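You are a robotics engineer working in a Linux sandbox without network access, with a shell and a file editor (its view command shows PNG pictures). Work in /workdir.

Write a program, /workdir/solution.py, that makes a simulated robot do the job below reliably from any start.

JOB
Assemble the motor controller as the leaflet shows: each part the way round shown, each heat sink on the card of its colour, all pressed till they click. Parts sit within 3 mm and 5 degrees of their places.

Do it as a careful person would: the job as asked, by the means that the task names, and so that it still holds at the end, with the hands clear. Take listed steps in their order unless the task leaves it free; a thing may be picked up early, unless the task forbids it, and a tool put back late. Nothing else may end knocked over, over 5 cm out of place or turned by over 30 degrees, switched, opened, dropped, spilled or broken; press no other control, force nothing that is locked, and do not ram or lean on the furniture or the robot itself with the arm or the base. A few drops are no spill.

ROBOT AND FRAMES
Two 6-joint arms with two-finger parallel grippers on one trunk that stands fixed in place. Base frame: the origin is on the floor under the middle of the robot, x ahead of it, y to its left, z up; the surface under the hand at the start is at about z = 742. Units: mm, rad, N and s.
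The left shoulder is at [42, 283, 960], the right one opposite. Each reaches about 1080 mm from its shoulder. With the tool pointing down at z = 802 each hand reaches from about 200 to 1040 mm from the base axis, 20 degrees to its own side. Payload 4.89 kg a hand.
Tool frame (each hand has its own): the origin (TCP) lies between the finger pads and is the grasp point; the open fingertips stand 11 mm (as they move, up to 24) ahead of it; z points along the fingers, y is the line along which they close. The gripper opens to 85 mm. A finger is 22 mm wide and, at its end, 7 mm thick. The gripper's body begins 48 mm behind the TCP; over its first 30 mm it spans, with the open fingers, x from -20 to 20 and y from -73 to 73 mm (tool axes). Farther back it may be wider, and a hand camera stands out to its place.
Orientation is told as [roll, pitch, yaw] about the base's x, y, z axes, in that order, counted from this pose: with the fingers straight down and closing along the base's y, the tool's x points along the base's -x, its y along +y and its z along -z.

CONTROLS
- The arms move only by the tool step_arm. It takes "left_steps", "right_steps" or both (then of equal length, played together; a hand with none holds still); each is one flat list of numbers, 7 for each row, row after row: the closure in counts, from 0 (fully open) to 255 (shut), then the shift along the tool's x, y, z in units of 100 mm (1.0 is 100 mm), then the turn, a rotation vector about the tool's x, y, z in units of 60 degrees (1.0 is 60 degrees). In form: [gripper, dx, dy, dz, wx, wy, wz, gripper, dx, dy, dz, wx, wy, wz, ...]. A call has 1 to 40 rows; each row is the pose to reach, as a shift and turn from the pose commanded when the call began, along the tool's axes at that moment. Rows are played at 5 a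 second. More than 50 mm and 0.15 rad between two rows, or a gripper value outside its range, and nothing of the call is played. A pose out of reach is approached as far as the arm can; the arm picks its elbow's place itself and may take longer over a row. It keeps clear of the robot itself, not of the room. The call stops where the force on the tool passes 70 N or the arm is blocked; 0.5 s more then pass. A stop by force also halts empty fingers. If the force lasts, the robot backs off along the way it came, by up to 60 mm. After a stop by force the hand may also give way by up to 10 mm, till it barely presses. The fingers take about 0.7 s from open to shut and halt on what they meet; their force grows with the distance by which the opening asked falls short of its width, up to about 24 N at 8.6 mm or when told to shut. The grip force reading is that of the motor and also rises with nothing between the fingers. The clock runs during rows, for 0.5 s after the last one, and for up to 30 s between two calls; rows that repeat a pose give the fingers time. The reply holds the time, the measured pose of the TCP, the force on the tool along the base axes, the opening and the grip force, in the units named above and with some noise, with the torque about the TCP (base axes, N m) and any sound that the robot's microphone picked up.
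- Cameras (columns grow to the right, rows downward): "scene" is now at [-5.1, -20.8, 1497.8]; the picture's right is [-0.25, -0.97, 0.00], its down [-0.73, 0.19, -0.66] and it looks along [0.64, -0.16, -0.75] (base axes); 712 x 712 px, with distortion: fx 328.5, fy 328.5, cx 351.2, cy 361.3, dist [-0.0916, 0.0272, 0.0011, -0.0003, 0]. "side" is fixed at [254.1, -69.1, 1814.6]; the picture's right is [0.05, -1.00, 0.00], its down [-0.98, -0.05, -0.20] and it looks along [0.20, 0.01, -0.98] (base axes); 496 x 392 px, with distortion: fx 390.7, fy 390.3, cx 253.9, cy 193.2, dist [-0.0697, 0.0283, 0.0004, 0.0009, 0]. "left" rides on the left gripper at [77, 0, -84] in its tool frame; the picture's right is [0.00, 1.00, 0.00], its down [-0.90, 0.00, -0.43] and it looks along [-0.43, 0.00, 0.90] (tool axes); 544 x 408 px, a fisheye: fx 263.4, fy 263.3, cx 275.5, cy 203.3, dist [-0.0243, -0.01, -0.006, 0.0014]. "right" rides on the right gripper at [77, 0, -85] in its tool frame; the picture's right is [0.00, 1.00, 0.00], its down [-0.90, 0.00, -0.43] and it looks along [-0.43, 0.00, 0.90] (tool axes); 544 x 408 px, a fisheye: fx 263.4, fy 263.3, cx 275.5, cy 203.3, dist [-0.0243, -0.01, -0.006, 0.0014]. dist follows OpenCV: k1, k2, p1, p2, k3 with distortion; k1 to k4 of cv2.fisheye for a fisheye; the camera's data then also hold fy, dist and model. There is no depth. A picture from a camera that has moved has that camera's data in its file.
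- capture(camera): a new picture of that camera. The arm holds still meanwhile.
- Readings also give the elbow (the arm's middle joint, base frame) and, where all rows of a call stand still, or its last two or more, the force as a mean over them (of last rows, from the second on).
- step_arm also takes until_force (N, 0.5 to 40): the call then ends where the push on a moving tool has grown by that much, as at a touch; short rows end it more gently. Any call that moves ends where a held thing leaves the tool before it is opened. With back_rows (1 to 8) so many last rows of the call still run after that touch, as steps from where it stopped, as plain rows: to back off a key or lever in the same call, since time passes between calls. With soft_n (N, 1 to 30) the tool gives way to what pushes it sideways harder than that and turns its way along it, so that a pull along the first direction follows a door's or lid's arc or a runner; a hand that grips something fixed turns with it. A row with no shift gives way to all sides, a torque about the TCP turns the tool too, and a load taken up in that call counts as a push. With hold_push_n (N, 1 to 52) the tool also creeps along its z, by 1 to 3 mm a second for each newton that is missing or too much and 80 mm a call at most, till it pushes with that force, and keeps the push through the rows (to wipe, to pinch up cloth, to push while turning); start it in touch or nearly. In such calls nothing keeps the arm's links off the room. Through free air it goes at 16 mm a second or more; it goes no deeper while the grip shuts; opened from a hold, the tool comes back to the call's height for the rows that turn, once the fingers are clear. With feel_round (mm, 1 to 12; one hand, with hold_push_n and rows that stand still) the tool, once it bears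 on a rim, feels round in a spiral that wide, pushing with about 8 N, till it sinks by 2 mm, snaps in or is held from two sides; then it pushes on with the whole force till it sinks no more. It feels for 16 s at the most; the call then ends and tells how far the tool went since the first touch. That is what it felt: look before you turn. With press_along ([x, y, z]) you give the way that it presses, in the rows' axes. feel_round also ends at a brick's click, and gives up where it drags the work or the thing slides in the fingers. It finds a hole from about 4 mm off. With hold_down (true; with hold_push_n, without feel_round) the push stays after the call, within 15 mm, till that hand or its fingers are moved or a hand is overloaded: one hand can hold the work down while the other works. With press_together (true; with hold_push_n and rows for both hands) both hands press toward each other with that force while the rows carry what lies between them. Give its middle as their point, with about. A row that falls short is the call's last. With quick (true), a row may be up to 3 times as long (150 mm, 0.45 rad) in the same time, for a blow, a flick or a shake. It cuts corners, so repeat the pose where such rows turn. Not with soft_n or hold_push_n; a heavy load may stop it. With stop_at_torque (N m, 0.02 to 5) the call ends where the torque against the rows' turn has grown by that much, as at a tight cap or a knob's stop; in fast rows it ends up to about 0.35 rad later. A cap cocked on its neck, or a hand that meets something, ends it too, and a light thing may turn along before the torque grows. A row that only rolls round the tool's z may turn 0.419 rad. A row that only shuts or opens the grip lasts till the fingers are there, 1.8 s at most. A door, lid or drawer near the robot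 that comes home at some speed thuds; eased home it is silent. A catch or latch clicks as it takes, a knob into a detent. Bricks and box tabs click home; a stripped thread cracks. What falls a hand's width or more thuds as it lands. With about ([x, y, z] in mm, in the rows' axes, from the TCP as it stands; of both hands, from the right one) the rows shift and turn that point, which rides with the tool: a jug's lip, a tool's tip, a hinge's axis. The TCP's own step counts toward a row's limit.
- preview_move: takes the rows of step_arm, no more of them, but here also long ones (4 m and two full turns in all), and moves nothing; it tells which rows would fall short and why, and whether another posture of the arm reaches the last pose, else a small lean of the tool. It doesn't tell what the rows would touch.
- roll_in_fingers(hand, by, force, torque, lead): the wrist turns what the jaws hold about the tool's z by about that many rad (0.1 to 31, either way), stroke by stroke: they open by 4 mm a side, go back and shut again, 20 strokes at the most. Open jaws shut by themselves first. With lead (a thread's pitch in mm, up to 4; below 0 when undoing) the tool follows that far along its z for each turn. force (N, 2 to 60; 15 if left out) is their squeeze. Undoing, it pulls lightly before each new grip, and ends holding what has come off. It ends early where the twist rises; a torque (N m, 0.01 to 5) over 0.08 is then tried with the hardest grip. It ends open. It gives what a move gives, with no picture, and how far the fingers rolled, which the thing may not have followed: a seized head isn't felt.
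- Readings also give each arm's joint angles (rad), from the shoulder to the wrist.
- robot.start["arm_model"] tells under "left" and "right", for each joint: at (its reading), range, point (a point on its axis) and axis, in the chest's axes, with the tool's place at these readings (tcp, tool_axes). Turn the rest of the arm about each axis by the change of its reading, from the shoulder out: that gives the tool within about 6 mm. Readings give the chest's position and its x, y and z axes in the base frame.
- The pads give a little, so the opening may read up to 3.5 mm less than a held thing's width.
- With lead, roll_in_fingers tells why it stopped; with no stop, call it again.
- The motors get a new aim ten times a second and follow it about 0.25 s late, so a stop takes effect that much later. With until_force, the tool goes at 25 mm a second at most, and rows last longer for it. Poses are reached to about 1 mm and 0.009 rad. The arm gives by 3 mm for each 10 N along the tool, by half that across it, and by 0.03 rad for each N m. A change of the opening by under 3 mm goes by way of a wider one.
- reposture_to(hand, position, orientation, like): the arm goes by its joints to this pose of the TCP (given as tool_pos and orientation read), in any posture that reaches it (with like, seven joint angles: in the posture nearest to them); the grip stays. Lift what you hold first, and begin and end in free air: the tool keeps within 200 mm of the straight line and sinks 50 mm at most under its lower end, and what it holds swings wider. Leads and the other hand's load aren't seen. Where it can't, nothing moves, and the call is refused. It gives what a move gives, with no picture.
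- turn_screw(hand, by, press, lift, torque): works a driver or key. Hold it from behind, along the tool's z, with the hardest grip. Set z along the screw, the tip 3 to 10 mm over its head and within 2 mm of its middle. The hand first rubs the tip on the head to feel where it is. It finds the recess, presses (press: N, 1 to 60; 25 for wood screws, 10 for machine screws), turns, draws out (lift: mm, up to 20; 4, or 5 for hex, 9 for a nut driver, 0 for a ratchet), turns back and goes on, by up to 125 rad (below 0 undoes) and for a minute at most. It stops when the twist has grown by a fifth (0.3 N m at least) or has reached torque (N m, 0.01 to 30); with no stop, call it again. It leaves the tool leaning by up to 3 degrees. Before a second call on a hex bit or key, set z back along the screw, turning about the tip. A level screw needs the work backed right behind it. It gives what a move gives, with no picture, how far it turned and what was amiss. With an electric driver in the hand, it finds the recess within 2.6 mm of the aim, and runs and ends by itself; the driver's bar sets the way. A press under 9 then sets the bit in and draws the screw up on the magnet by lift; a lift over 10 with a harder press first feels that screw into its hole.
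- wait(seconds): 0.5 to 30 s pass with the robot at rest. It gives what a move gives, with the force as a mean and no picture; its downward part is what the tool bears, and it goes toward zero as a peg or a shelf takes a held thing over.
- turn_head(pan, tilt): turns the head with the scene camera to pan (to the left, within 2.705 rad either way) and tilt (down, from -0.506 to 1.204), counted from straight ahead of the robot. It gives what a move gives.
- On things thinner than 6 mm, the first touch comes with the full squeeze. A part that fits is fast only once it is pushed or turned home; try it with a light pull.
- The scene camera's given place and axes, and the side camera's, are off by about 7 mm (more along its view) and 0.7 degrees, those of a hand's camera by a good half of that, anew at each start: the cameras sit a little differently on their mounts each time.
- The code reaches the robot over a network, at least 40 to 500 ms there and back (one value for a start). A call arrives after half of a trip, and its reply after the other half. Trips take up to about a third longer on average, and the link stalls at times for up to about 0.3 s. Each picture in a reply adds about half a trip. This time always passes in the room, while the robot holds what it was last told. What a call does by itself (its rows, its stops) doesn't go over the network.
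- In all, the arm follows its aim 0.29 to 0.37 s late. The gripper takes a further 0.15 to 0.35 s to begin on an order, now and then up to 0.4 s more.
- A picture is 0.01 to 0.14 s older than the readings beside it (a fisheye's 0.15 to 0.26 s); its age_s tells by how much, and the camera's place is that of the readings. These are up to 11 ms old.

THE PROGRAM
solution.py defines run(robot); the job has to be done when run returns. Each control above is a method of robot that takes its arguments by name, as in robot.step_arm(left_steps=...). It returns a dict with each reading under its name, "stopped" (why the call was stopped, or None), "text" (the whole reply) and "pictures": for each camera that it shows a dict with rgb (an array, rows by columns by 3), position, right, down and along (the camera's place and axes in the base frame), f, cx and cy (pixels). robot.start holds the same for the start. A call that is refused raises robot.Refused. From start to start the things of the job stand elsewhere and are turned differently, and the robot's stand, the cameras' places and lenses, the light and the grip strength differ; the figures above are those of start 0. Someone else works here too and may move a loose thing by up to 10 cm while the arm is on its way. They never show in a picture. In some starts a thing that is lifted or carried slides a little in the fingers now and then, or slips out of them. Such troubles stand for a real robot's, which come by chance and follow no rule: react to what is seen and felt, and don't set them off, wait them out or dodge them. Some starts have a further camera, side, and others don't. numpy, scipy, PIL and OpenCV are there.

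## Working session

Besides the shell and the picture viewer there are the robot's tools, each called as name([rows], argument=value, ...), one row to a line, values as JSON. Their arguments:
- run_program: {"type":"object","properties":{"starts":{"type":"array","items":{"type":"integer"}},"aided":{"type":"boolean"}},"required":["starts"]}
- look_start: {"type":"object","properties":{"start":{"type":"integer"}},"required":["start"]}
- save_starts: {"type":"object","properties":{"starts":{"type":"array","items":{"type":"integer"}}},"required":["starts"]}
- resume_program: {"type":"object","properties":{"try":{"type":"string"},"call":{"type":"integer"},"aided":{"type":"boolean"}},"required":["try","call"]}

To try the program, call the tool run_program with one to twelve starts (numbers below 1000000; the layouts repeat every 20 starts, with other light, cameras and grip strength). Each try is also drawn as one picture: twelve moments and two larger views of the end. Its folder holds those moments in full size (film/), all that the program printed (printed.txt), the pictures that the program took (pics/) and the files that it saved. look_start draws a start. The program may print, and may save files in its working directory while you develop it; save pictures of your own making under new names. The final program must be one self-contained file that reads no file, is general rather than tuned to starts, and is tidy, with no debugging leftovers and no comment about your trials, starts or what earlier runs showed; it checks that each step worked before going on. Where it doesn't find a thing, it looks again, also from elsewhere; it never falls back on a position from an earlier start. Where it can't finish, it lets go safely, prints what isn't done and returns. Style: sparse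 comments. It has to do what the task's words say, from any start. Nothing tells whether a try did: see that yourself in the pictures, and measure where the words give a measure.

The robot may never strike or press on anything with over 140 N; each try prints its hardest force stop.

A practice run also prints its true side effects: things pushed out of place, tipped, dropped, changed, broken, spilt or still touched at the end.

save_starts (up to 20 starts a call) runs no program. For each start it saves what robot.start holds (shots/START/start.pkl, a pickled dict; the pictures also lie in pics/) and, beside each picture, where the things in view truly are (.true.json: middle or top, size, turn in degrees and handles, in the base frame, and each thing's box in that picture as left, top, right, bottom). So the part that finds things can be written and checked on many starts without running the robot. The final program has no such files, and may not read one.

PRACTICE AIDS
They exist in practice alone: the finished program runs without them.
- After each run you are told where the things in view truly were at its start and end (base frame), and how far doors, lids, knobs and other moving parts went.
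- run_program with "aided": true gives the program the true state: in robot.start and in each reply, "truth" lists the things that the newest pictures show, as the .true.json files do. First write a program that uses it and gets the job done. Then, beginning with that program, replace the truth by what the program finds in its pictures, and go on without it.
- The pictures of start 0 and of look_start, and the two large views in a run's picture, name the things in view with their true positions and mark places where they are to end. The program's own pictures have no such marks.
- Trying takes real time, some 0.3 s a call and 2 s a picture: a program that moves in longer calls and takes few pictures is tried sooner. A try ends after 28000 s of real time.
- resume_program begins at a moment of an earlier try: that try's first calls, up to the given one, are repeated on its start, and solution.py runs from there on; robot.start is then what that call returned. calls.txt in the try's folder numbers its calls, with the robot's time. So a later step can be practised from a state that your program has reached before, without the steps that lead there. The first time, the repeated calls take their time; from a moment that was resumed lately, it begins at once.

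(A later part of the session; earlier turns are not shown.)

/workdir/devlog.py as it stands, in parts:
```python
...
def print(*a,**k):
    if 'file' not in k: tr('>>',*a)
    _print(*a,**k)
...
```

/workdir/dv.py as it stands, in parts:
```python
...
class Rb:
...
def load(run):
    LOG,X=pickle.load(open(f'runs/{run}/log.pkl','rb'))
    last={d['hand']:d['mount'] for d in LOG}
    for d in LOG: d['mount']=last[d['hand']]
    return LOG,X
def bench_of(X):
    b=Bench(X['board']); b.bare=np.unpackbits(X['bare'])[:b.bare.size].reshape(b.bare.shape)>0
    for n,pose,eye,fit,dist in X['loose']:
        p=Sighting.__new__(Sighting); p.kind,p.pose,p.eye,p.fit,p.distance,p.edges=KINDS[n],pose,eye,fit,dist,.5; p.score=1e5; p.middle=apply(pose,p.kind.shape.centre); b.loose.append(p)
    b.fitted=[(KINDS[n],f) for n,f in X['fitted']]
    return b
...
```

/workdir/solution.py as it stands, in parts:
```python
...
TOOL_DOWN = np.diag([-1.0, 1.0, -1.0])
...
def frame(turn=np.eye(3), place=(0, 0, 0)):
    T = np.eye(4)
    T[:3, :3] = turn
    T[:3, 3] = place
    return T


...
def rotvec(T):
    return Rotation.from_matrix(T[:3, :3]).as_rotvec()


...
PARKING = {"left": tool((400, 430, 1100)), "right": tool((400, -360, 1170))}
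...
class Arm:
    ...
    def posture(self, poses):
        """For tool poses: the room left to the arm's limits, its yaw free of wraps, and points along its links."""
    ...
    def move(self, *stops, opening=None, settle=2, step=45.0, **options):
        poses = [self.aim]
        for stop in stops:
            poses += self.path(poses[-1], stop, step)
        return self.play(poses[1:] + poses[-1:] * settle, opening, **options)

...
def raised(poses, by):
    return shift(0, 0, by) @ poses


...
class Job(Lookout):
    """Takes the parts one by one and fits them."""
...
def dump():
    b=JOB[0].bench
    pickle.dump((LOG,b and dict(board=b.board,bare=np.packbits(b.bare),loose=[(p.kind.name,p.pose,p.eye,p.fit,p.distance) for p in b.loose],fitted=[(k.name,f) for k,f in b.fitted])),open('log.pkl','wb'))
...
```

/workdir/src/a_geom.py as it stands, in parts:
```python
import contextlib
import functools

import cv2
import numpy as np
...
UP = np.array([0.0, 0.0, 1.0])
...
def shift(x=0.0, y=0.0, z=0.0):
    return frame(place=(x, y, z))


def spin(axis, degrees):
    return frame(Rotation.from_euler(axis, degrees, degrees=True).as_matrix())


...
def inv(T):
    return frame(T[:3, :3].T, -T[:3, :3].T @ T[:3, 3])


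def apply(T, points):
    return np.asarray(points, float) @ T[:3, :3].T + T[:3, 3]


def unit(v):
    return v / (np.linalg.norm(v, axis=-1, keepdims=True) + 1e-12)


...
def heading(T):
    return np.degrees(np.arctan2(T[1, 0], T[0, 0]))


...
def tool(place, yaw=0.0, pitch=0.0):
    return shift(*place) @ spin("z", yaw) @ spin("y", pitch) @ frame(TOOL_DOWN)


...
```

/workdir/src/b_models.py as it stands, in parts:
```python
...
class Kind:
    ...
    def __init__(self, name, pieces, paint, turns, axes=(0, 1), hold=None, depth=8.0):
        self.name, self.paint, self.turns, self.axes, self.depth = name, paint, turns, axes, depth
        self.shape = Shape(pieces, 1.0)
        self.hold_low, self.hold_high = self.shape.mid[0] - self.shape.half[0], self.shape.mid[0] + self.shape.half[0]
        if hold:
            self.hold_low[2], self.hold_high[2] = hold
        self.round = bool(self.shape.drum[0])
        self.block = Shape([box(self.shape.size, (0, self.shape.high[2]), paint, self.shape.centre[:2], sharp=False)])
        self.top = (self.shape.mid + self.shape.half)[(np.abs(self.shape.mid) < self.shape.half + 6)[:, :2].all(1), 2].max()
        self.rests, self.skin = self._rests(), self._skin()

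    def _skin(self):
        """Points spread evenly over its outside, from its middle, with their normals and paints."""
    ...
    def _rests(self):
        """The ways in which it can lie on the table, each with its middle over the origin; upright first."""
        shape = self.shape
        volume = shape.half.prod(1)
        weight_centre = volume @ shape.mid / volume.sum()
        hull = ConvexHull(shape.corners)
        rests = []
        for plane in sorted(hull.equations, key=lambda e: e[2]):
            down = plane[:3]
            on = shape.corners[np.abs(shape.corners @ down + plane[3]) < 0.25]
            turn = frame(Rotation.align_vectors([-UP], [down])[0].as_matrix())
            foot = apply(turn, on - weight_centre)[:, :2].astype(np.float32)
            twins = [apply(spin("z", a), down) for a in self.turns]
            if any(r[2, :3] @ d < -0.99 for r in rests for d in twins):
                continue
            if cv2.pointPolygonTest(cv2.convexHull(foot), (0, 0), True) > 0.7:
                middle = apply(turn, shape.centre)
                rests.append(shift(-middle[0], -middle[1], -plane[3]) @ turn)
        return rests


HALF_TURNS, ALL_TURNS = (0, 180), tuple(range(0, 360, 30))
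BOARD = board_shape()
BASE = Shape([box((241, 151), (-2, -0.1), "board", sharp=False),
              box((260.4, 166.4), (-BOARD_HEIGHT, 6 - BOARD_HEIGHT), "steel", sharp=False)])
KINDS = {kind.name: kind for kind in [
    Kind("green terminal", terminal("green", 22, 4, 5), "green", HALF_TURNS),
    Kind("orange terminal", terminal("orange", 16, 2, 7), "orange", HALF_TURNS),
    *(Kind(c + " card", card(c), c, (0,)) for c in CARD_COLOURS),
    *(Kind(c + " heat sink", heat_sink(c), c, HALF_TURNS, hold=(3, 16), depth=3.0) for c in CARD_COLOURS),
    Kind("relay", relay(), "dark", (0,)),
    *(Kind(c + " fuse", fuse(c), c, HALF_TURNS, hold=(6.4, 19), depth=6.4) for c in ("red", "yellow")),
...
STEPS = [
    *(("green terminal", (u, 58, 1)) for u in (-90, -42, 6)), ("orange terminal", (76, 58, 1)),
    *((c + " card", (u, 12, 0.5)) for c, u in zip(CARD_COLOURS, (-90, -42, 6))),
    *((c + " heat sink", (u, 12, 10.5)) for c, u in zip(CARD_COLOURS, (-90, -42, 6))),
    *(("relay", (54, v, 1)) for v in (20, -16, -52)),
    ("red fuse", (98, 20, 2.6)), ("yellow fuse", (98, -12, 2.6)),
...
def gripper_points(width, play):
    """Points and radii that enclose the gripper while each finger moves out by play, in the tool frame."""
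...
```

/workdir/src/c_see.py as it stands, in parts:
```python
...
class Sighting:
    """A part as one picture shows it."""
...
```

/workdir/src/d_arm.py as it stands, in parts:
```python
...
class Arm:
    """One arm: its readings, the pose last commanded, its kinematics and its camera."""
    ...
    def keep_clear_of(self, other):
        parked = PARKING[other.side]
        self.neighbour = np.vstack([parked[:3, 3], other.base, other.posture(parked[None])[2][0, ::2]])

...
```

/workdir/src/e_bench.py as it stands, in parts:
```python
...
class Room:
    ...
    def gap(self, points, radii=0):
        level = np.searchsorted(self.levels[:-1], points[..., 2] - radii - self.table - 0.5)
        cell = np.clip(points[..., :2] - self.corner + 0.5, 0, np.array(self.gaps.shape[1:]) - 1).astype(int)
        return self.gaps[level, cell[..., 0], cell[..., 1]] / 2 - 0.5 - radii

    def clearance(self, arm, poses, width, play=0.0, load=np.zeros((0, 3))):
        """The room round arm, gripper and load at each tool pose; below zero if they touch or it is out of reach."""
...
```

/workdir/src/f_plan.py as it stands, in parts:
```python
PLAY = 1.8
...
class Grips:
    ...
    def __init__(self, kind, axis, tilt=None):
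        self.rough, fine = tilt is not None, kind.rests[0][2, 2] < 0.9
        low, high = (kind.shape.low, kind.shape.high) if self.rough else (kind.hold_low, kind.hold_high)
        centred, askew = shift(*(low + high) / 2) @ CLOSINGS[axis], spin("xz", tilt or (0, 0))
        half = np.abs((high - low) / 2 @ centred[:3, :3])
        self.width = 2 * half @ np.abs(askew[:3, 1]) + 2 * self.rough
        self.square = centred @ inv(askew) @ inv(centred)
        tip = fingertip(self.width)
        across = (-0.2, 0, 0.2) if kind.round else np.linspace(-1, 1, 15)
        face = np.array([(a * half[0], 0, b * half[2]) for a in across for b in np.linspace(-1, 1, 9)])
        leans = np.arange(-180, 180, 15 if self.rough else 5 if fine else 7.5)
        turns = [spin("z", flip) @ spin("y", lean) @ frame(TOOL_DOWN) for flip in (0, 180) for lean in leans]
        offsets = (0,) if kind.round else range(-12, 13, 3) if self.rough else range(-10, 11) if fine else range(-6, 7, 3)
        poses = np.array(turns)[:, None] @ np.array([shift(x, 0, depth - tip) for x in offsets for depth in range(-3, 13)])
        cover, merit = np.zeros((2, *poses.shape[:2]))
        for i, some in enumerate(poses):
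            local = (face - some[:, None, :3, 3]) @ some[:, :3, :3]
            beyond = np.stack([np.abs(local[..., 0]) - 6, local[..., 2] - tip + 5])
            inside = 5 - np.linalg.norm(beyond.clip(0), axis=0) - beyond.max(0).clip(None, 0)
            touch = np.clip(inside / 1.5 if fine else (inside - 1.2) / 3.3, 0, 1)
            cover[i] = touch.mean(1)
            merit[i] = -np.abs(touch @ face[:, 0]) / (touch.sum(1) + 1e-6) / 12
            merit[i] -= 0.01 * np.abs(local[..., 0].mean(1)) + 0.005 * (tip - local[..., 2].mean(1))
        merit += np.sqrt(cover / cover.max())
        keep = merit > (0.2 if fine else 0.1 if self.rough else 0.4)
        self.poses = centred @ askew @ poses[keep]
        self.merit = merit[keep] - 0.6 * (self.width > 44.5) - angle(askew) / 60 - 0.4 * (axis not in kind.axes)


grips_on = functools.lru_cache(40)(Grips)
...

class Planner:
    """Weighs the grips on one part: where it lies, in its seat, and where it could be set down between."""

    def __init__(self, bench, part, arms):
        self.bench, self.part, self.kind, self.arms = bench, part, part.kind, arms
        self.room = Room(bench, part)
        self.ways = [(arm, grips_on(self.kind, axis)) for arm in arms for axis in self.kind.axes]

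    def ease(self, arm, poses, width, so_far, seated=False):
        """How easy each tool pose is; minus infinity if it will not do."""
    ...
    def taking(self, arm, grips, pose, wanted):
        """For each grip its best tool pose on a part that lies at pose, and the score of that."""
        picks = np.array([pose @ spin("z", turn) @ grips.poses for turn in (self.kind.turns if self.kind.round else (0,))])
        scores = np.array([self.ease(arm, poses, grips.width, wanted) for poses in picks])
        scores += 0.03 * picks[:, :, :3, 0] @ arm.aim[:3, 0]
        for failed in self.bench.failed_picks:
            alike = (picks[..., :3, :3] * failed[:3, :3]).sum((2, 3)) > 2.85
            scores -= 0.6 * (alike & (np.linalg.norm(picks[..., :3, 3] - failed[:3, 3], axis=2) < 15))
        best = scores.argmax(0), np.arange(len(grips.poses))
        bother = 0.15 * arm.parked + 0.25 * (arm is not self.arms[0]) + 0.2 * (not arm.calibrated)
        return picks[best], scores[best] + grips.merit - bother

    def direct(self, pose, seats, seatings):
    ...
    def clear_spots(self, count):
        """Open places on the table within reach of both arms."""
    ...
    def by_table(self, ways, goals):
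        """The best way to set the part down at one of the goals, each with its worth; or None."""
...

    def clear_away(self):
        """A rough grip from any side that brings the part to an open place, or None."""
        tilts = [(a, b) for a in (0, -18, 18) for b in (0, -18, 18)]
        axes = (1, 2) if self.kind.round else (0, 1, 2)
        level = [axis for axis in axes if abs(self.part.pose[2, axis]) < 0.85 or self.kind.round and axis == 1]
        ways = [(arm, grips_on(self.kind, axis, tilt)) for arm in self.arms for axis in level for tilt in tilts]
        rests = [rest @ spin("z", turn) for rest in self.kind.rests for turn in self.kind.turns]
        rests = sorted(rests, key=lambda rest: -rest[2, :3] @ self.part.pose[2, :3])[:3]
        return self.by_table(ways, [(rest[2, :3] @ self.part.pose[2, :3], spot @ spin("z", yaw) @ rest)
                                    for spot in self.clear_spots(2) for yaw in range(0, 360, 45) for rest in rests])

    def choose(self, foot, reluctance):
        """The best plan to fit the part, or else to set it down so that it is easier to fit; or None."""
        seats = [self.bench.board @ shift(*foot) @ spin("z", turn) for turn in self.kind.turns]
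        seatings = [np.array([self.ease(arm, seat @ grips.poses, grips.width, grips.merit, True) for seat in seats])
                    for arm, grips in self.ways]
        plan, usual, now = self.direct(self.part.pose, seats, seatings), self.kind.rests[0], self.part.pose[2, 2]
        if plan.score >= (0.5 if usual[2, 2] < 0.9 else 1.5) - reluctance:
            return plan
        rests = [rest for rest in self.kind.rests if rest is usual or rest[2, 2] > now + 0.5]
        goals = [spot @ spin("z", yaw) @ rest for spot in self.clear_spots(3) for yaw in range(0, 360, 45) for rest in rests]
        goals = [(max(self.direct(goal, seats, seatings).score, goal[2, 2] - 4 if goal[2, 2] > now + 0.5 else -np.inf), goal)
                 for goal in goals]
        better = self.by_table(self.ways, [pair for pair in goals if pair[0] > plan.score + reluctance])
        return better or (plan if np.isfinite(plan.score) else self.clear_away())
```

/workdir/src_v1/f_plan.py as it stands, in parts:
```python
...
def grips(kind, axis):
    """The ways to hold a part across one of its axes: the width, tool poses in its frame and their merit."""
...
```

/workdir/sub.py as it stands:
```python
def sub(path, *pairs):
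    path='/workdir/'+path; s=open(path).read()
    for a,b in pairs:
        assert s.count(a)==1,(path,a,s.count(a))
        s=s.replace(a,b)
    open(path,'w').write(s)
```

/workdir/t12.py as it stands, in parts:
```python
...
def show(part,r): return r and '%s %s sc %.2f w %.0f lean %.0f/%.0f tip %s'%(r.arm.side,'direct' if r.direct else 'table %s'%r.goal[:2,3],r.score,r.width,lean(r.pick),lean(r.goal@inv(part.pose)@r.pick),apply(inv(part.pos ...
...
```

```bash
cd /workdir; rm -rf src_v2; cp -r src src_v2; cat > ed.py <<'E'
from sub import sub
sub('src/b_models.py',
("""        self.rests, self.skin = self._rests(), self._skin()
""","""        volume = self.shape.half.prod(1)
        self.weight_centre = volume @ self.shape.mid / volume.sum()
        self.rests, self.skin = self._rests(), self._skin()
"""),
("""        shape = self.shape
        volume = shape.half.prod(1)
        weight_centre = volume @ shape.mid / volume.sum()
        hull = ConvexHull(shape.corners)
        rests = []
        for plane in sorted(hull.equations, key=lambda e: e[2]):
""","""        shape, rests = self.shape, []
        for plane in sorted(ConvexHull(shape.corners).equations, key=lambda e: e[2]):
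"""),
("apply(turn, on - weight_centre)","apply(turn, on - self.weight_centre)"),
("""        return rests

""","""        return rests

    def tipped(self, upright):
        \"\"\"Poses on one of its edges from which it drops back to stand upright.\"\"\"
        for axis in "xy":
            for degrees in (-48, -38, -28, 28, 38, 48):
                pose = upright @ spin(axis, degrees)
                corners = apply(pose, self.shape.corners)
                edge = corners[corners[:, 2].argmin()]
                if (edge - apply(pose, self.weight_centre))[:2] @ unit(pose[:2, 2]) > 2:
                    yield shift(0, 0, upright[2, 3] - edge[2]) @ pose

"""))
sub('src/f_plan.py',
("""        face = np.array([(a * half[0], 0, b * half[2]) for a in across for b in np.linspace(-1, 1, 9)])
""","""        faces = half * [[(a, side, b) for a in across for b in np.linspace(-1, 1, 9)] for side in ((-1, 1) if self.rough else (0,))]
"""),
("""            local = (face - some[:, None, :3, 3]) @ some[:, :3, :3]
""","""            local = (faces[:, None] @ askew[:3, :3] - some[:, None, :3, 3]) @ some[:, :3, :3]
"""),
("""            touch = np.clip(inside / 1.5 if fine else (inside - 1.2) / 3.3, 0, 1)
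""","""            touch, local = np.clip(inside / 1.5 if fine else (inside - 1.2) / 3.3, 0, 1).min(0), local.mean(0)
"""),
("np.abs(touch @ face[:, 0])","np.abs(touch @ faces[0, :, 0])"),
("""class Planner:
""","""class Rake(Plan):
    \"\"\"One arm sets its fingertips down behind a part, with the tool at pick, and draws them to goal.\"\"\"

    def __init__(self, score, arm, pick, goal, width):
        self.score, self.arm, self.pick, self.goal, self.width, self.direct = score, arm, pick, goal, width, False


class Planner:
"""),
("""        scores += 0.03 * picks[:, :, :3, 0] @ arm.aim[:3, 0]
        for failed in self.bench.failed_picks:
            alike = (picks[..., :3, :3] * failed[:3, :3]).sum((2, 3)) > 2.85
            scores -= 0.6 * (alike & (np.linalg.norm(picks[..., :3, 3] - failed[:3, 3], axis=2) < 15))
        best = scores.argmax(0), np.arange(len(grips.poses))
        bother = 0.15 * arm.parked + 0.25 * (arm is not self.arms[0]) + 0.2 * (not arm.calibrated)
        return picks[best], scores[best] + grips.merit - bother
""","""        scores -= self.bother(arm, picks)
        best = scores.argmax(0), np.arange(len(grips.poses))
        return picks[best], scores[best] + grips.merit

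    def bother(self, arm, picks):
        \"\"\"What it costs to bring an arm to tool poses; most of all where a like pose has failed.\"\"\"
        cost = 0.15 * arm.parked + 0.25 * (arm is not self.arms[0]) + 0.2 * (not arm.calibrated)
        cost -= 0.03 * picks[..., :3, 0] @ arm.aim[:3, 0]
        for failed in self.bench.failed_picks:
            alike = (picks[..., :3, :3] * failed[:3, :3]).sum((-2, -1)) > 2.85
            cost += 0.6 * (alike & (np.linalg.norm(picks[..., :3, 3] - failed[:3, 3], axis=-1) < 15))
        return cost
"""),
("""    def clear_away(self):
        \"\"\"A rough grip from any side that brings the part to an open place, or None.\"\"\"
""","""    def rakes(self):
        \"\"\"The ways to draw the part over the table toward an open place.\"\"\"
        part, table = self.part, self.bench.table
        corners = apply(part.pose, self.kind.shape.corners)
        toward = unit((next(self.clear_spots(1))[:3, 3] - part.middle) * (1, 1, 0))
        width = float(np.clip(self.kind.shape.radius - 9, 3, 12))
        points = gripper_points(width, 0)[0]
        for yaw in range(0, 360, 10) if corners[:, 2].min() < table + 4 else ():
            for pitch, sign in itertools.product(range(-40, 41, 10), (-1, 1)):
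                way, hand = sign * spin("z", yaw)[:3, 0], tool((0, 0, 0), yaw, pitch)
                fingers = apply(hand, points)
                height = fingers[:, 2] - fingers[:, 2].min() + 1
                front = (fingers[height < corners[:, 2].max() - table + 1] @ way).max()
                place = part.middle + way * (((corners - part.middle) @ way).min() - 4 - front)
                pick = shift(place[0], place[1], table + 1 - fingers[:, 2].min()) @ hand
                steps = np.arange(0, 61, 10)[:, None] * way
                swept = corners[None] + steps[2:, None] + 2 * UP
                if way @ toward < 0 or self.room.gap(swept).min() < 2:
                    continue
                poses = np.array([shift(*step) @ pick for step in steps])
                for arm in self.arms:
                    room = self.room.clearance(arm, poses, width).min()
                    if room >= 2:
                        score = 1.1 + 0.4 * way @ toward + 0.05 * min(room, 8) - (pitch / 60) ** 2 - self.bother(arm, pick)
                        yield Rake(score, arm, pick, poses[-1], width)

    def clear_away(self):
        \"\"\"A rough grip from any side that brings the part to an open place, or else a rake; or None.\"\"\"
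"""),
("""        return self.by_table(ways, [(rest[2, :3] @ self.part.pose[2, :3], spot @ spin("z", yaw) @ rest)
                                    for spot in self.clear_spots(2) for yaw in range(0, 360, 45) for rest in rests])
""","""        grip = self.by_table(ways, [(rest[2, :3] @ self.part.pose[2, :3], spot @ spin("z", yaw) @ rest)
                                    for spot in self.clear_spots(2) for yaw in range(0, 360, 45) for rest in rests])
        return max(filter(None, [grip, *self.rakes()]), key=lambda plan: plan.score, default=None)
"""),
("""        better = self.by_table(self.ways, [pair for pair in goals if pair[0] > plan.score + reluctance])
""","""        goals = [pair for pair in goals if pair[0] > plan.score + reluctance]
        better = self.by_table(self.ways, goals)
        if not better and now < 0.5:
            better = self.by_table(self.ways, [(0.2 * worth + pose[2, 2], pose) for worth, goal in goals if goal[2, 2] > 0.99
                                               for pose in self.kind.tipped(goal)])
"""))
sub('src/a_geom.py',("import functools\n","import functools\nimport itertools\n"))
E
python ed.py; cat > t29.py <<'E'
from dv import *
from t12 import show
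LOG,X=load('020_start22'); del LOG; b=bench_of(X); b.loose=[]
R=Rb(2); arms=[Arm(R,s,[]) for s in ('right','left')]; arms[0].calibrated=True; arms[1].parked=True; arms[0].keep_clear_of(arms[1]); arms[1].keep_clear_of(arms[0])
def mk(k,pose):
    p=Sighting.__new__(Sighting); p.kind=k; p.pose=pose; p.fit=.9; p.middle=apply(pose,k.shape.centre); p.eye=p.middle+200*UP; return p
if __name__=='__main__':
  k=KINDS['red fuse']
  for xy in ((885,-473),(893,-481),(905,-510)):
    p=mk(k,shift(*xy,b.table)@spin('z',-55)@k.rests[0]); t=time.time(); r=Planner(b,p,arms).choose((98,20,2.6),.4)
    print(type(r).__name__,r and show(p,r),r and r.pick[:3,3],'%.0f s'%(time.time()-t))
  done=set()
  for i,(n,f) in enumerate(STEPS):
    k=KINDS[n]; key=n.split()[-1] if 'term' not in n else n
    if key in done: continue
    done.add(key); b.fitted=[(KINDS[a],c) for a,c in STEPS[:i]]
    for rest in k.rests[1:]:
        pose=shift(470,-120,b.table)@spin('z',30)@rest; out=[]; t=time.time()
        for m in range(5):
            p=mk(k,pose); r=Planner(b,p,arms).choose(f,.4*(1+m))
            if not r: out.append('NONE'); break
            out.append('%s%s(%.1f l%.0f/%.0f up%.2f)'%('D' if r.direct else 'T','r' if isinstance(r,Rake) or r.grips.rough else '',r.score,np.degrees(np.arccos(-r.pick[2,2])),np.degrees(np.arccos(-(r.goal@inv(pose)@r.pick)[2,2])),r.goal[2,2]))
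            if r.direct: break
            pose=r.goal
            if .5<pose[2,2]<.95 and all(abs(q[2,2]-pose[2,2])>.01 for q in k.rests): pose=shift(*pose[:2,3],b.table)@spin('z',heading(pose))@k.rests[0]
        print(n,rest[2,:3],*out,'%.0f s'%(time.time()-t),flush=True)
E
timeout 570 python t29.py
```

```text
Rake right table [ 855.05 -437.31] sc 1.67 w 5 lean 30/80 tip [25.42  2.69  7.42] [ 893.62 -483.27  767.6 ] 7 s
Rake right table [ 863.05 -445.31] sc 1.67 w 5 lean 30/80 tip [25.42  2.69  7.42] [ 901.62 -491.27  767.6 ] 5 s
Rake right table [ 874.23 -473.33] sc 1.44 w 5 lean 40/119 tip [27.6   3.99  7.3 ] [ 912.8  -519.29  766.47] 6 s
green terminal [-1.  0.  0.] T(2.7 l45/45 up1.00) D(1.9 l0/0 up1.00) 3 s
green terminal [0. 1. 0.] T(2.5 l37/52 up1.00) D(1.9 l0/0 up1.00) 2 s
green terminal [ 0.   -0.02 -1.  ] T(0.1 l23/68 up0.00) T(2.7 l45/45 up1.00) D(1.9 l0/0 up1.00) 4 s
orange terminal [-1.  0.  0.] T(2.5 l45/45 up1.00) D(1.9 l0/0 up1.00) 2 s
orange terminal [0. 1. 0.] T(2.5 l37/52 up1.00) D(1.9 l0/0 up1.00) 3 s
orange terminal [-0.03  0.   -1.  ] Tr(3.1 l2/2 up-1.00) Tr(3.1 l2/2 up-1.00) Tr(3.1 l2/2 up-1.00) Tr(3.1 l2/2 up-1.00) Tr(3.1 l2/2 up-1.00) 61 s
red card [0.   0.92 0.38] D(1.1 l60/8 up1.00) 0 s
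red card [ 0.   -0.92  0.38] D(1.1 l60/7 up1.00) 0 s
red card [ 0.   -0.98 -0.2 ] T(2.5 l42/60 up1.00) D(1.9 l0/0 up1.00) 2 s
red card [ 0.    0.07 -1.  ] T(0.8 l19/63 up-0.20) T(2.5 l42/60 up1.00) D(1.9 l0/0 up1.00) 3 s
red heat sink [1. 0. 0.] T(2.7 l45/45 up1.00) D(1.9 l0/0 up1.00) 2 s
red heat sink [0. 1. 0.] T(2.4 l60/30 up1.00) D(1.9 l0/0 up1.00) 2 s
red heat sink [-0.  0. -1.] T(0.9 l30/60 up0.00) T(2.7 l52/38 up1.00) D(1.9 l0/0 up1.00) 3 s
relay [-1.  0.  0.] T(2.9 l45/45 up1.00) D(2.1 l0/0 up1.00) 3 s
relay [0. 1. 0.] T(2.6 l30/60 up1.00) D(2.1 l0/0 up1.00) 3 s
relay [ 0. -1.  0.] T(2.6 l30/60 up1.00) D(2.1 l0/0 up1.00) 4 s
relay [1. 0. 0.] T(2.9 l45/45 up1.00) D(2.1 l0/0 up1.00) 4 s
relay [ 0.    0.03 -1.  ] T(1.2 l38/53 up0.00) T(2.9 l45/45 up1.00) D(2.1 l0/0 up1.00) 10 s
red fuse [-1.    0.    0.02] D(0.3 l54/35 up1.00) 2 s
red fuse [-0.  0. -1.] T(0.8 l45/46 up0.02) D(0.4 l64/25 up1.00) 9 s
display [0.   0.97 0.26] T(2.9 l60/15 up1.00) D(1.8 l0/0 up1.00) 2 s
display [ 0.   -0.97  0.26] T(2.9 l60/15 up1.00) D(1.8 l0/0 up1.00) 2 s
display [-0.  0. -1.] Tr(2.8 l0/0 up-1.00) Tr(2.8 l0/0 up-1.00) Tr(2.8 l0/0 up-1.00) Tr(2.8 l0/0 up-1.00) Tr(2.8 l0/0 up-1.00) 23 s
processor [0.   0.99 0.15] T(1.6 l51/30 up1.00) D(1.5 l0/0 up1.00) 2 s
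processor [ 0.   -0.99  0.15] T(1.6 l51/30 up1.00) D(1.5 l0/0 up1.00) 2 s
processor [ 0. -1.  0.] T(1.3 l45/45 up1.00) D(1.5 l0/0 up1.00) 2 s
processor [0. 1. 0.] T(1.3 l45/45 up1.00) D(1.5 l0/0 up1.00) 3 s
processor [-0.07  0.   -1.  ] Tr(2.7 l4/4 up-1.00) Tr(2.7 l4/4 up-1.00) Tr(2.7 l4/4 up-1.00) Tr(2.7 l4/4 up-1.00) Tr(2.7 l4/4 up-1.00) 29 s
knob [0. 1. 0.] T(2.8 l45/45 up1.00) D(2.0 l0/0 up1.00) 11 s
knob [-0.  0. -1.] Tr(3.0 l0/nan up-1.00) Tr(3.0 lnan/nan up-1.00) Tr(3.0 lnan/nan up-1.00) Tr(3.0 lnan/nan up-1.00) Tr(3.0 lnan/nan up-1.00) 80 s/workdir/t29.py:22: RuntimeWarning: invalid value encountered in arccos
  out.append('%s%s(%.1f l%.0f/%.0f up%.2f)'%('D' if r.direct else 'T','r' if isinstance(r,Rake) or r.grips.rough else '',r.score,np.degrees(np.arccos(-r.pick[2,2])),np.degrees(np.arccos(-(r.goal@inv(pose)@r.pick)[2,2])),r.goal[2,2]))
```

```bash
cd /workdir; cat > t30.py <<'E'
from t29 import *
for n in ('orange terminal','green terminal','display','processor','knob'):
    k=KINDS[n]; p=mk(k,shift(470,-120,b.table)@spin('z',30)@k.rests[-1]); pl=Planner(b,p,arms)
    for arm,g in pl.ways[:len(k.axes)]:
        picks,sc=pl.taking(arm,g,p.pose,g.merit); ok=np.isfinite(sc)
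        lean=np.degrees(np.arccos(np.clip(-picks[ok,2,2],-1,1))).round()
        print(n,'w',g.width,len(g.poses),'ok',ok.sum(),dict(zip(*[a.tolist() for a in np.unique(lean,return_counts=True)])))
        P=p.pose@g.poses; L=np.degrees(np.arccos(np.clip(-P[:,2,2],-1,1))).round(); pts,rad=gripper_points(g.width,PLAY)
        low=np.array([(apply(T,pts)[:,2]-rad).min() for T in P])-b.table
        print('   best height by lean',{int(l):round(float(low[L==l].max()),1) for l in np.unique(L) if l<80})
E
python t30.py
```

```text
orange terminal w 15.999999999999996 4508 ok 314 {2.0: 40, 8.0: 68, 15.0: 60, 23.0: 44, 30.0: 44, 38.0: 24, 45.0: 20, 53.0: 6, 60.0: 6, 68.0: 2}
   best height by lean {2: 8.2, 8: 6.8, 15: 5.4, 23: 4.0, 30: 4.7, 38: 3.6, 45: 2.8, 53: 1.9, 60: 1.7, 68: 1.3, 75: -12.4}
orange terminal w 13.0 3824 ok 154 {2.0: 18, 6.0: 14, 9.0: 13, 13.0: 12, 17.0: 12, 21.0: 8, 24.0: 14, 28.0: 10, 32.0: 18, 36.0: 6, 39.0: 12, 43.0: 5, 47.0: 5, 51.0: 4, 58.0: 3}
   best height by lean {2: 8.6, 6: 6.2, 9: 5.8, 13: 6.1, 17: 5.8, 21: 4.5, 24: 4.2, 28: 4.4, 32: 4.3, 36: 3.4, 39: 3.4, 43: 2.6, 47: 2.6, 51: 2.5, 54: 2.4, 58: 1.8, 62: 1.8, 66: 1.4, 69: -1.7, 73: -8.9, 77: -16.4}
green terminal w 21.999999999999996 4508 ok 361 {1.0: 44, 6.0: 40, 9.0: 38, 14.0: 34, 16.0: 32, 21.0: 26, 24.0: 24, 29.0: 26, 31.0: 24, 36.0: 18, 39.0: 16, 44.0: 10, 46.0: 10, 51.0: 4, 54.0: 4, 59.0: 4, 61.0: 4, 66.0: 3}
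   best height by lean {1: 8.5, 6: 7.3, 9: 7.2, 14: 5.9, 16: 5.8, 21: 4.5, 24: 4.4, 29: 5.2, 31: 5.1, 36: 4.1, 39: 4.1, 44: 3.3, 46: 3.2, 51: 2.4, 54: 2.3, 59: 2.2, 61: 2.2, 66: 1.7, 69: -0.2, 74: -10.0, 76: -15.1}
green terminal w 13.0 2708 ok 89 {1.0: 9, 8.0: 14, 15.0: 27, 23.0: 15, 30.0: 6, 38.0: 9, 45.0: 6, 53.0: 2, 60.0: 1}
   best height by lean {1: 7.3, 8: 4.5, 15: 5.5, 23: 3.9, 30: 1.6, 38: 2.9, 45: 2.2, 53: 1.4, 60: 0.8, 68: 0.6, 75: -13.3}
display w 27.999999999999993 2324 ok 0 {}
   best height by lean {0: -0.2, 8: -0.6, 15: -1.8, 23: -2.4, 30: -3.7, 38: -4.0, 45: -2.0, 52: -2.7, 60: -2.7, 68: -2.9, 75: -17.3}
display w 28.0 2324 ok 0 {}
   best height by lean {0: -0.2, 8: -0.6, 15: -1.8, 23: -2.4, 30: -3.7, 38: -4.0, 45: -2.0, 52: -2.7, 60: -2.7, 68: -2.9, 75: -17.3}
processor w 18.0 880 ok 0 {}
   best height by lean {3: -0.7, 4: 0.2, 11: -0.9, 12: -1.5, 18: -2.2, 19: -1.3, 26: -2.6, 27: -2.7, 33: -3.8, 34: -3.0, 41: -4.0, 42: -4.0, 48: -4.8, 49: -4.2, 56: -2.5, 57: -4.9, 63: -2.7, 64: -2.2, 71: -8.7, 72: -9.8, 79: -24.3}
processor w 44.99999999999999 3404 ok 0 {}
   best height by lean {4: -0.7, 9: -2.0, 16: -2.3, 23: -3.8, 30: -3.6, 38: -3.6, 45: -3.5, 53: -3.6, 60: -3.6, 68: -4.0, 75: -16.4}
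knob w 18.0 1276 ok 194 {0.0: 22, 7.0: 20, 8.0: 20, 15.0: 36, 22.0: 16, 23.0: 16, 30.0: 28, 38.0: 20, 45.0: 12, 52.0: 4}
   best height by lean {0: 11.0, 8: 10.2, 15: 8.4, 23: 7.2, 30: 6.1, 38: 4.2, 45: 2.5, 52: 1.4, 60: -0.2, 68: -1.3, 75: -16.1}
```

```bash
cd /workdir; cat > ed.py <<'E'
from sub import sub
sub('src/f_plan.py',
("""        if not better and now < 0.5:
            better = self.by_table(self.ways, [(0.2 * worth + pose[2, 2], pose) for worth, goal in goals if goal[2, 2] > 0.99
                                               for pose in self.kind.tipped(goal)])
""","""        if not better and now < 0.5 < usual[2, 2]:
            ways = self.rough_ways([(0, 0)])
            twins = [(worth, goal @ spin("z", turn)) for worth, goal in goals for turn in self.kind.turns]
            tipped = ((0.2 * worth + pose[2, 2], pose) for worth, goal in goals if goal[2, 2] > 0.99 for pose in self.kind.tipped(goal))
            better = self.by_table(ways, twins) or self.by_table(ways, tipped)
"""),
("""        tilts = [(a, b) for a in (0, -18, 18) for b in (0, -18, 18)]
        axes = (1, 2) if self.kind.round else (0, 1, 2)
        level = [axis for axis in axes if abs(self.part.pose[2, axis]) < 0.85 or self.kind.round and axis == 1]
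        ways = [(arm, grips_on(self.kind, axis, tilt)) for arm in self.arms for axis in level for tilt in tilts]
""","""        ways = self.rough_ways(list(itertools.product((0, -18, 18), repeat=2)))
"""),
("""    def rakes(self):
""","""    def rough_ways(self, tilts):
        axes = (1, 2) if self.kind.round else (0, 1, 2)
        level = [axis for axis in axes if abs(self.part.pose[2, axis]) < 0.85 or self.kind.round and axis == 1]
        return [(arm, grips_on(self.kind, axis, tilt)) for arm in self.arms for axis in level for tilt in tilts]

    def rakes(self):
"""),
("""15 if self.rough else 5 if fine else 7.5)""","""15 if any(tilt or ()) else 5 if fine else 7.5)"""))
E
python ed.py; sed -i 's/for rest in k.rests\[1:\]:/for rest in k.rests[-1:]:/; s/for xy in ((885,-473),(893,-481),(905,-510)):/for xy in ():/' t29.py; timeout 570 python t29.py 2>&1 | grep -v Warn
```

```text
green terminal [ 0.   -0.02 -1.  ] T(0.1 l23/68 up0.00) T(2.7 l45/45 up1.00) D(1.9 l0/0 up1.00) 6 s
orange terminal [-0.03  0.   -1.  ] Tr(-3.2 l43/45 up0.00) T(2.5 l45/45 up1.00) D(1.9 l0/0 up1.00) 9 s
red card [ 0.    0.07 -1.  ] T(0.8 l19/63 up-0.20) T(2.5 l42/60 up1.00) D(1.9 l0/0 up1.00) 4 s
red heat sink [-0.  0. -1.] T(0.9 l30/60 up0.00) T(2.7 l52/38 up1.00) D(1.9 l0/0 up1.00) 3 s
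relay [ 0.    0.03 -1.  ] T(1.2 l38/53 up0.00) T(2.9 l45/45 up1.00) D(2.1 l0/0 up1.00) 7 s
red fuse [-0.  0. -1.] T(0.8 l45/46 up0.02) D(0.4 l64/25 up1.00) 9 s
display [-0.  0. -1.] Tr(1.0 l38/68 up0.26) D(0.8 l60/15 up1.00) 4 s
processor [-0.07  0.   -1.  ] Tr(-0.7 l38/53 up0.00) T(1.3 l68/23 up1.00) D(1.5 l0/0 up1.00) 5 s
knob [-0.  0. -1.] Tr(1.5 l30/60 up0.00) T(2.8 l45/45 up1.00) D(2.0 l0/0 up1.00) 15 s
```

```bash
cd /workdir; grep -B6 -A6 SHORT runs/020_start15/trace.txt | cut -c1-170; grep -B3 "TROUBLE the yellow" runs/020_start20/trace.txt | cut -c1-170; cat > probe4.py <<'E'

import pickle
def run(robot):
    job=Job(robot); rng=np.random.default_rng(0); out=[]
    job.left.move(PARKING['left'])
    for arm,other,n in ((job.right,job.left,260),(job.left,job.right,120)):
        if arm is job.left: other.move(PARKING['right'])
        arm.move(tool((520,-50,930)))
        while n:
            pitch=rng.uniform(0,70); az=rng.uniform(90,270)
            T=shift(rng.uniform(270,560),rng.uniform(-480,250),rng.uniform(765,850))@spin('z',az)@spin('y',pitch)@spin('z',rng.choice([0,90,180,270]))@frame(TOOL_DOWN)
            r,_,L=arm.posture(T[None])
            if r[0]<0 or L[0,:,2].min()<742+52 or L[0,:8,0].min()>370: continue
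            n-=1; rows=[]
            for P in (raised(T,140),T):
                s=inv(arm.aim)@P; rows+=[100,*map(float,s[:3,3]/100),*map(float,rotvec(s)/np.radians(60))]
            try: t=robot.preview_move(**{arm.side+'_steps':rows})['text']
            except robot.Refused as e: t='REF '+str(e)
            out.append((arm.side,T,L[0],t))
    pickle.dump(out,open('prev.pkl','wb'))
E
cat src/[a-y]_*.py probe4.py > solution.py
```

```text
 709 #290   reach [ 709.1 -346.3  803.2] err [ 0.1 -0.3 -0.3] [ 0.5  0.1 -0. ]
 712 #291    unti=5 [ 709.4 -346.7  766.7] F [-0.2 -0.3  0.2] w 26.8   
 714 #292   picked w 18.9
 722 #296    unti=2 [ 461.6 -113.5  766.8] F [1.3 0.5 1.2] w 18.9  touch 
 730 #301 pic 54 look_about right  
 730 #301 plan [ 472.6 -102.   744.2] fit 1.00 e 0.81 d 196 up 0.05 yaw -45 right direct sc 0.36 w 18 lean 57/30 tip [-0.   5.7 10.6]
 742 #303   SHORT right [ 428.8 -146.2  825.2] row 1 (row 1: the arm would meet the robot's body; short by 9.0 mm and 0.0 rad)
 742 #304 pic 55 approach right  
 742 #304 plan [ 472.9 -102.4  744.2] fit 1.00 e 0.96 d 217 up 0.05 yaw -44 right direct sc 0.41 w 18 lean 57/30 tip [-0.   5.7 10.6]
 754 #310   reach [ 458.3 -117.6  799.2] err [-0.4 -0.2 -0. ] [ 0.2 -0.1 -0.3]
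 757 #311    unti=5 [ 457.9 -117.2  764.1] F [ 0.2 -0.3  1. ] w 30.7  touch 
 759 #312   picked w 18.8
 767 #316 pic 56 insert right  
 733 #336 pic 40 look_about right  
 733 #336 plan [383.9  38.5 743.9] fit 1.00 e 0.91 d 187 up 0.05 yaw 90 right direct sc 0.44 w 18 lean 62/25 tip [0.  6.3 9.7]
 741 #339 pic 41 approach right  
 741 #339 >> TROUBLE the yellow fuse is not where it was seen
 741 #339 plan [616.2 288.7 743.9] fit 0.77 e 0.50 d 262 up 0.05 yaw -65 right table [376.   39.5] sc 1.91 w 18 lean 2/2 tip [-0.  -1.  12.6]
 759 #342 pic 42 approach right  
 759 #342 >> TROUBLE the yellow fuse is not where it was seen
```

run_program(starts=[19], aided=true)

```text
start 19: the program ran to its end; ended at 99 s after 384 calls; force stops 0; side effects: none; picture: runs/021_start19/film.png
truly, at the start (base frame, mm): red driver card middle [831.0, 89.0, 750.0], turned 123.0 degrees; red heat sink middle [912.0, -148.0, 750.0], turned -127.0 degrees; purple driver card middle [603.0, -194.0, 750.0], turned 161.0 degrees; purple heat sink middle [786.0, 198.0, 750.0], turned 79.0 degrees; blue driver card middle [940.0, 47.0, 750.0], turned -168.0 degrees; blue heat sink middle [899.0, -83.0, 750.0], turned -140.0 degrees; green terminal block middle [781.0, -334.0, 752.0], turned -133.0 degrees; green terminal block middle [819.0, -394.0, 752.0], turned -50.0 degrees; green terminal block middle [776.0, -454.0, 752.0], turned -134.0 degrees; orange terminal block middle [509.0, -228.0, 752.0], turned -90.0 degrees; black relay middle [594.0, -135.0, 756.0], turned -43.0 degrees; black relay middle [904.0, -283.0, 756.0], turned -38.0 degrees; black relay middle [624.0, -418.0, 756.0], turned -143.0 degrees; red blade fuse middle [579.0, -311.0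, 744.0], turned -5.0 degrees; yellow blade fuse middle [637.0, -324.0, 744.0], turned 61.0 degrees; processor module middle [905.0, -210.0, 749.0], turned 150.0 degrees
truly, at the end (base frame, mm): red driver card middle [831.0, 89.0, 750.0], turned 123.0 degrees; red heat sink middle [912.0, -148.0, 750.0], turned -127.0 degrees; purple driver card middle [603.0, -194.0, 750.0], turned 161.0 degrees; purple heat sink middle [786.0, 198.0, 750.0], turned 79.0 degrees; blue driver card middle [940.0, 47.0, 750.0], turned -168.0 degrees; blue heat sink middle [899.0, -83.0, 750.0], turned -140.0 degrees; green terminal block middle [781.0, -334.0, 752.0], turned -133.0 degrees; green terminal block middle [819.0, -394.0, 752.0], turned -50.0 degrees; green terminal block middle [776.0, -454.0, 752.0], turned -134.0 degrees; orange terminal block middle [509.0, -228.0, 752.0], turned -90.0 degrees; black relay middle [594.0, -135.0, 756.0], turned -43.0 degrees; black relay middle [904.0, -283.0, 756.0], turned -38.0 degrees; black relay middle [624.0, -418.0, 756.0], turned -143.0 degrees; red blade fuse middle [579.0, -311.0, 744.0], turned -5.0 degrees; yellow blade fuse middle [637.0, -324.0, 744.0], turned 61.0 degrees; processor module middle [905.0, -210.0, 749.0], turned 150.0 degrees
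```

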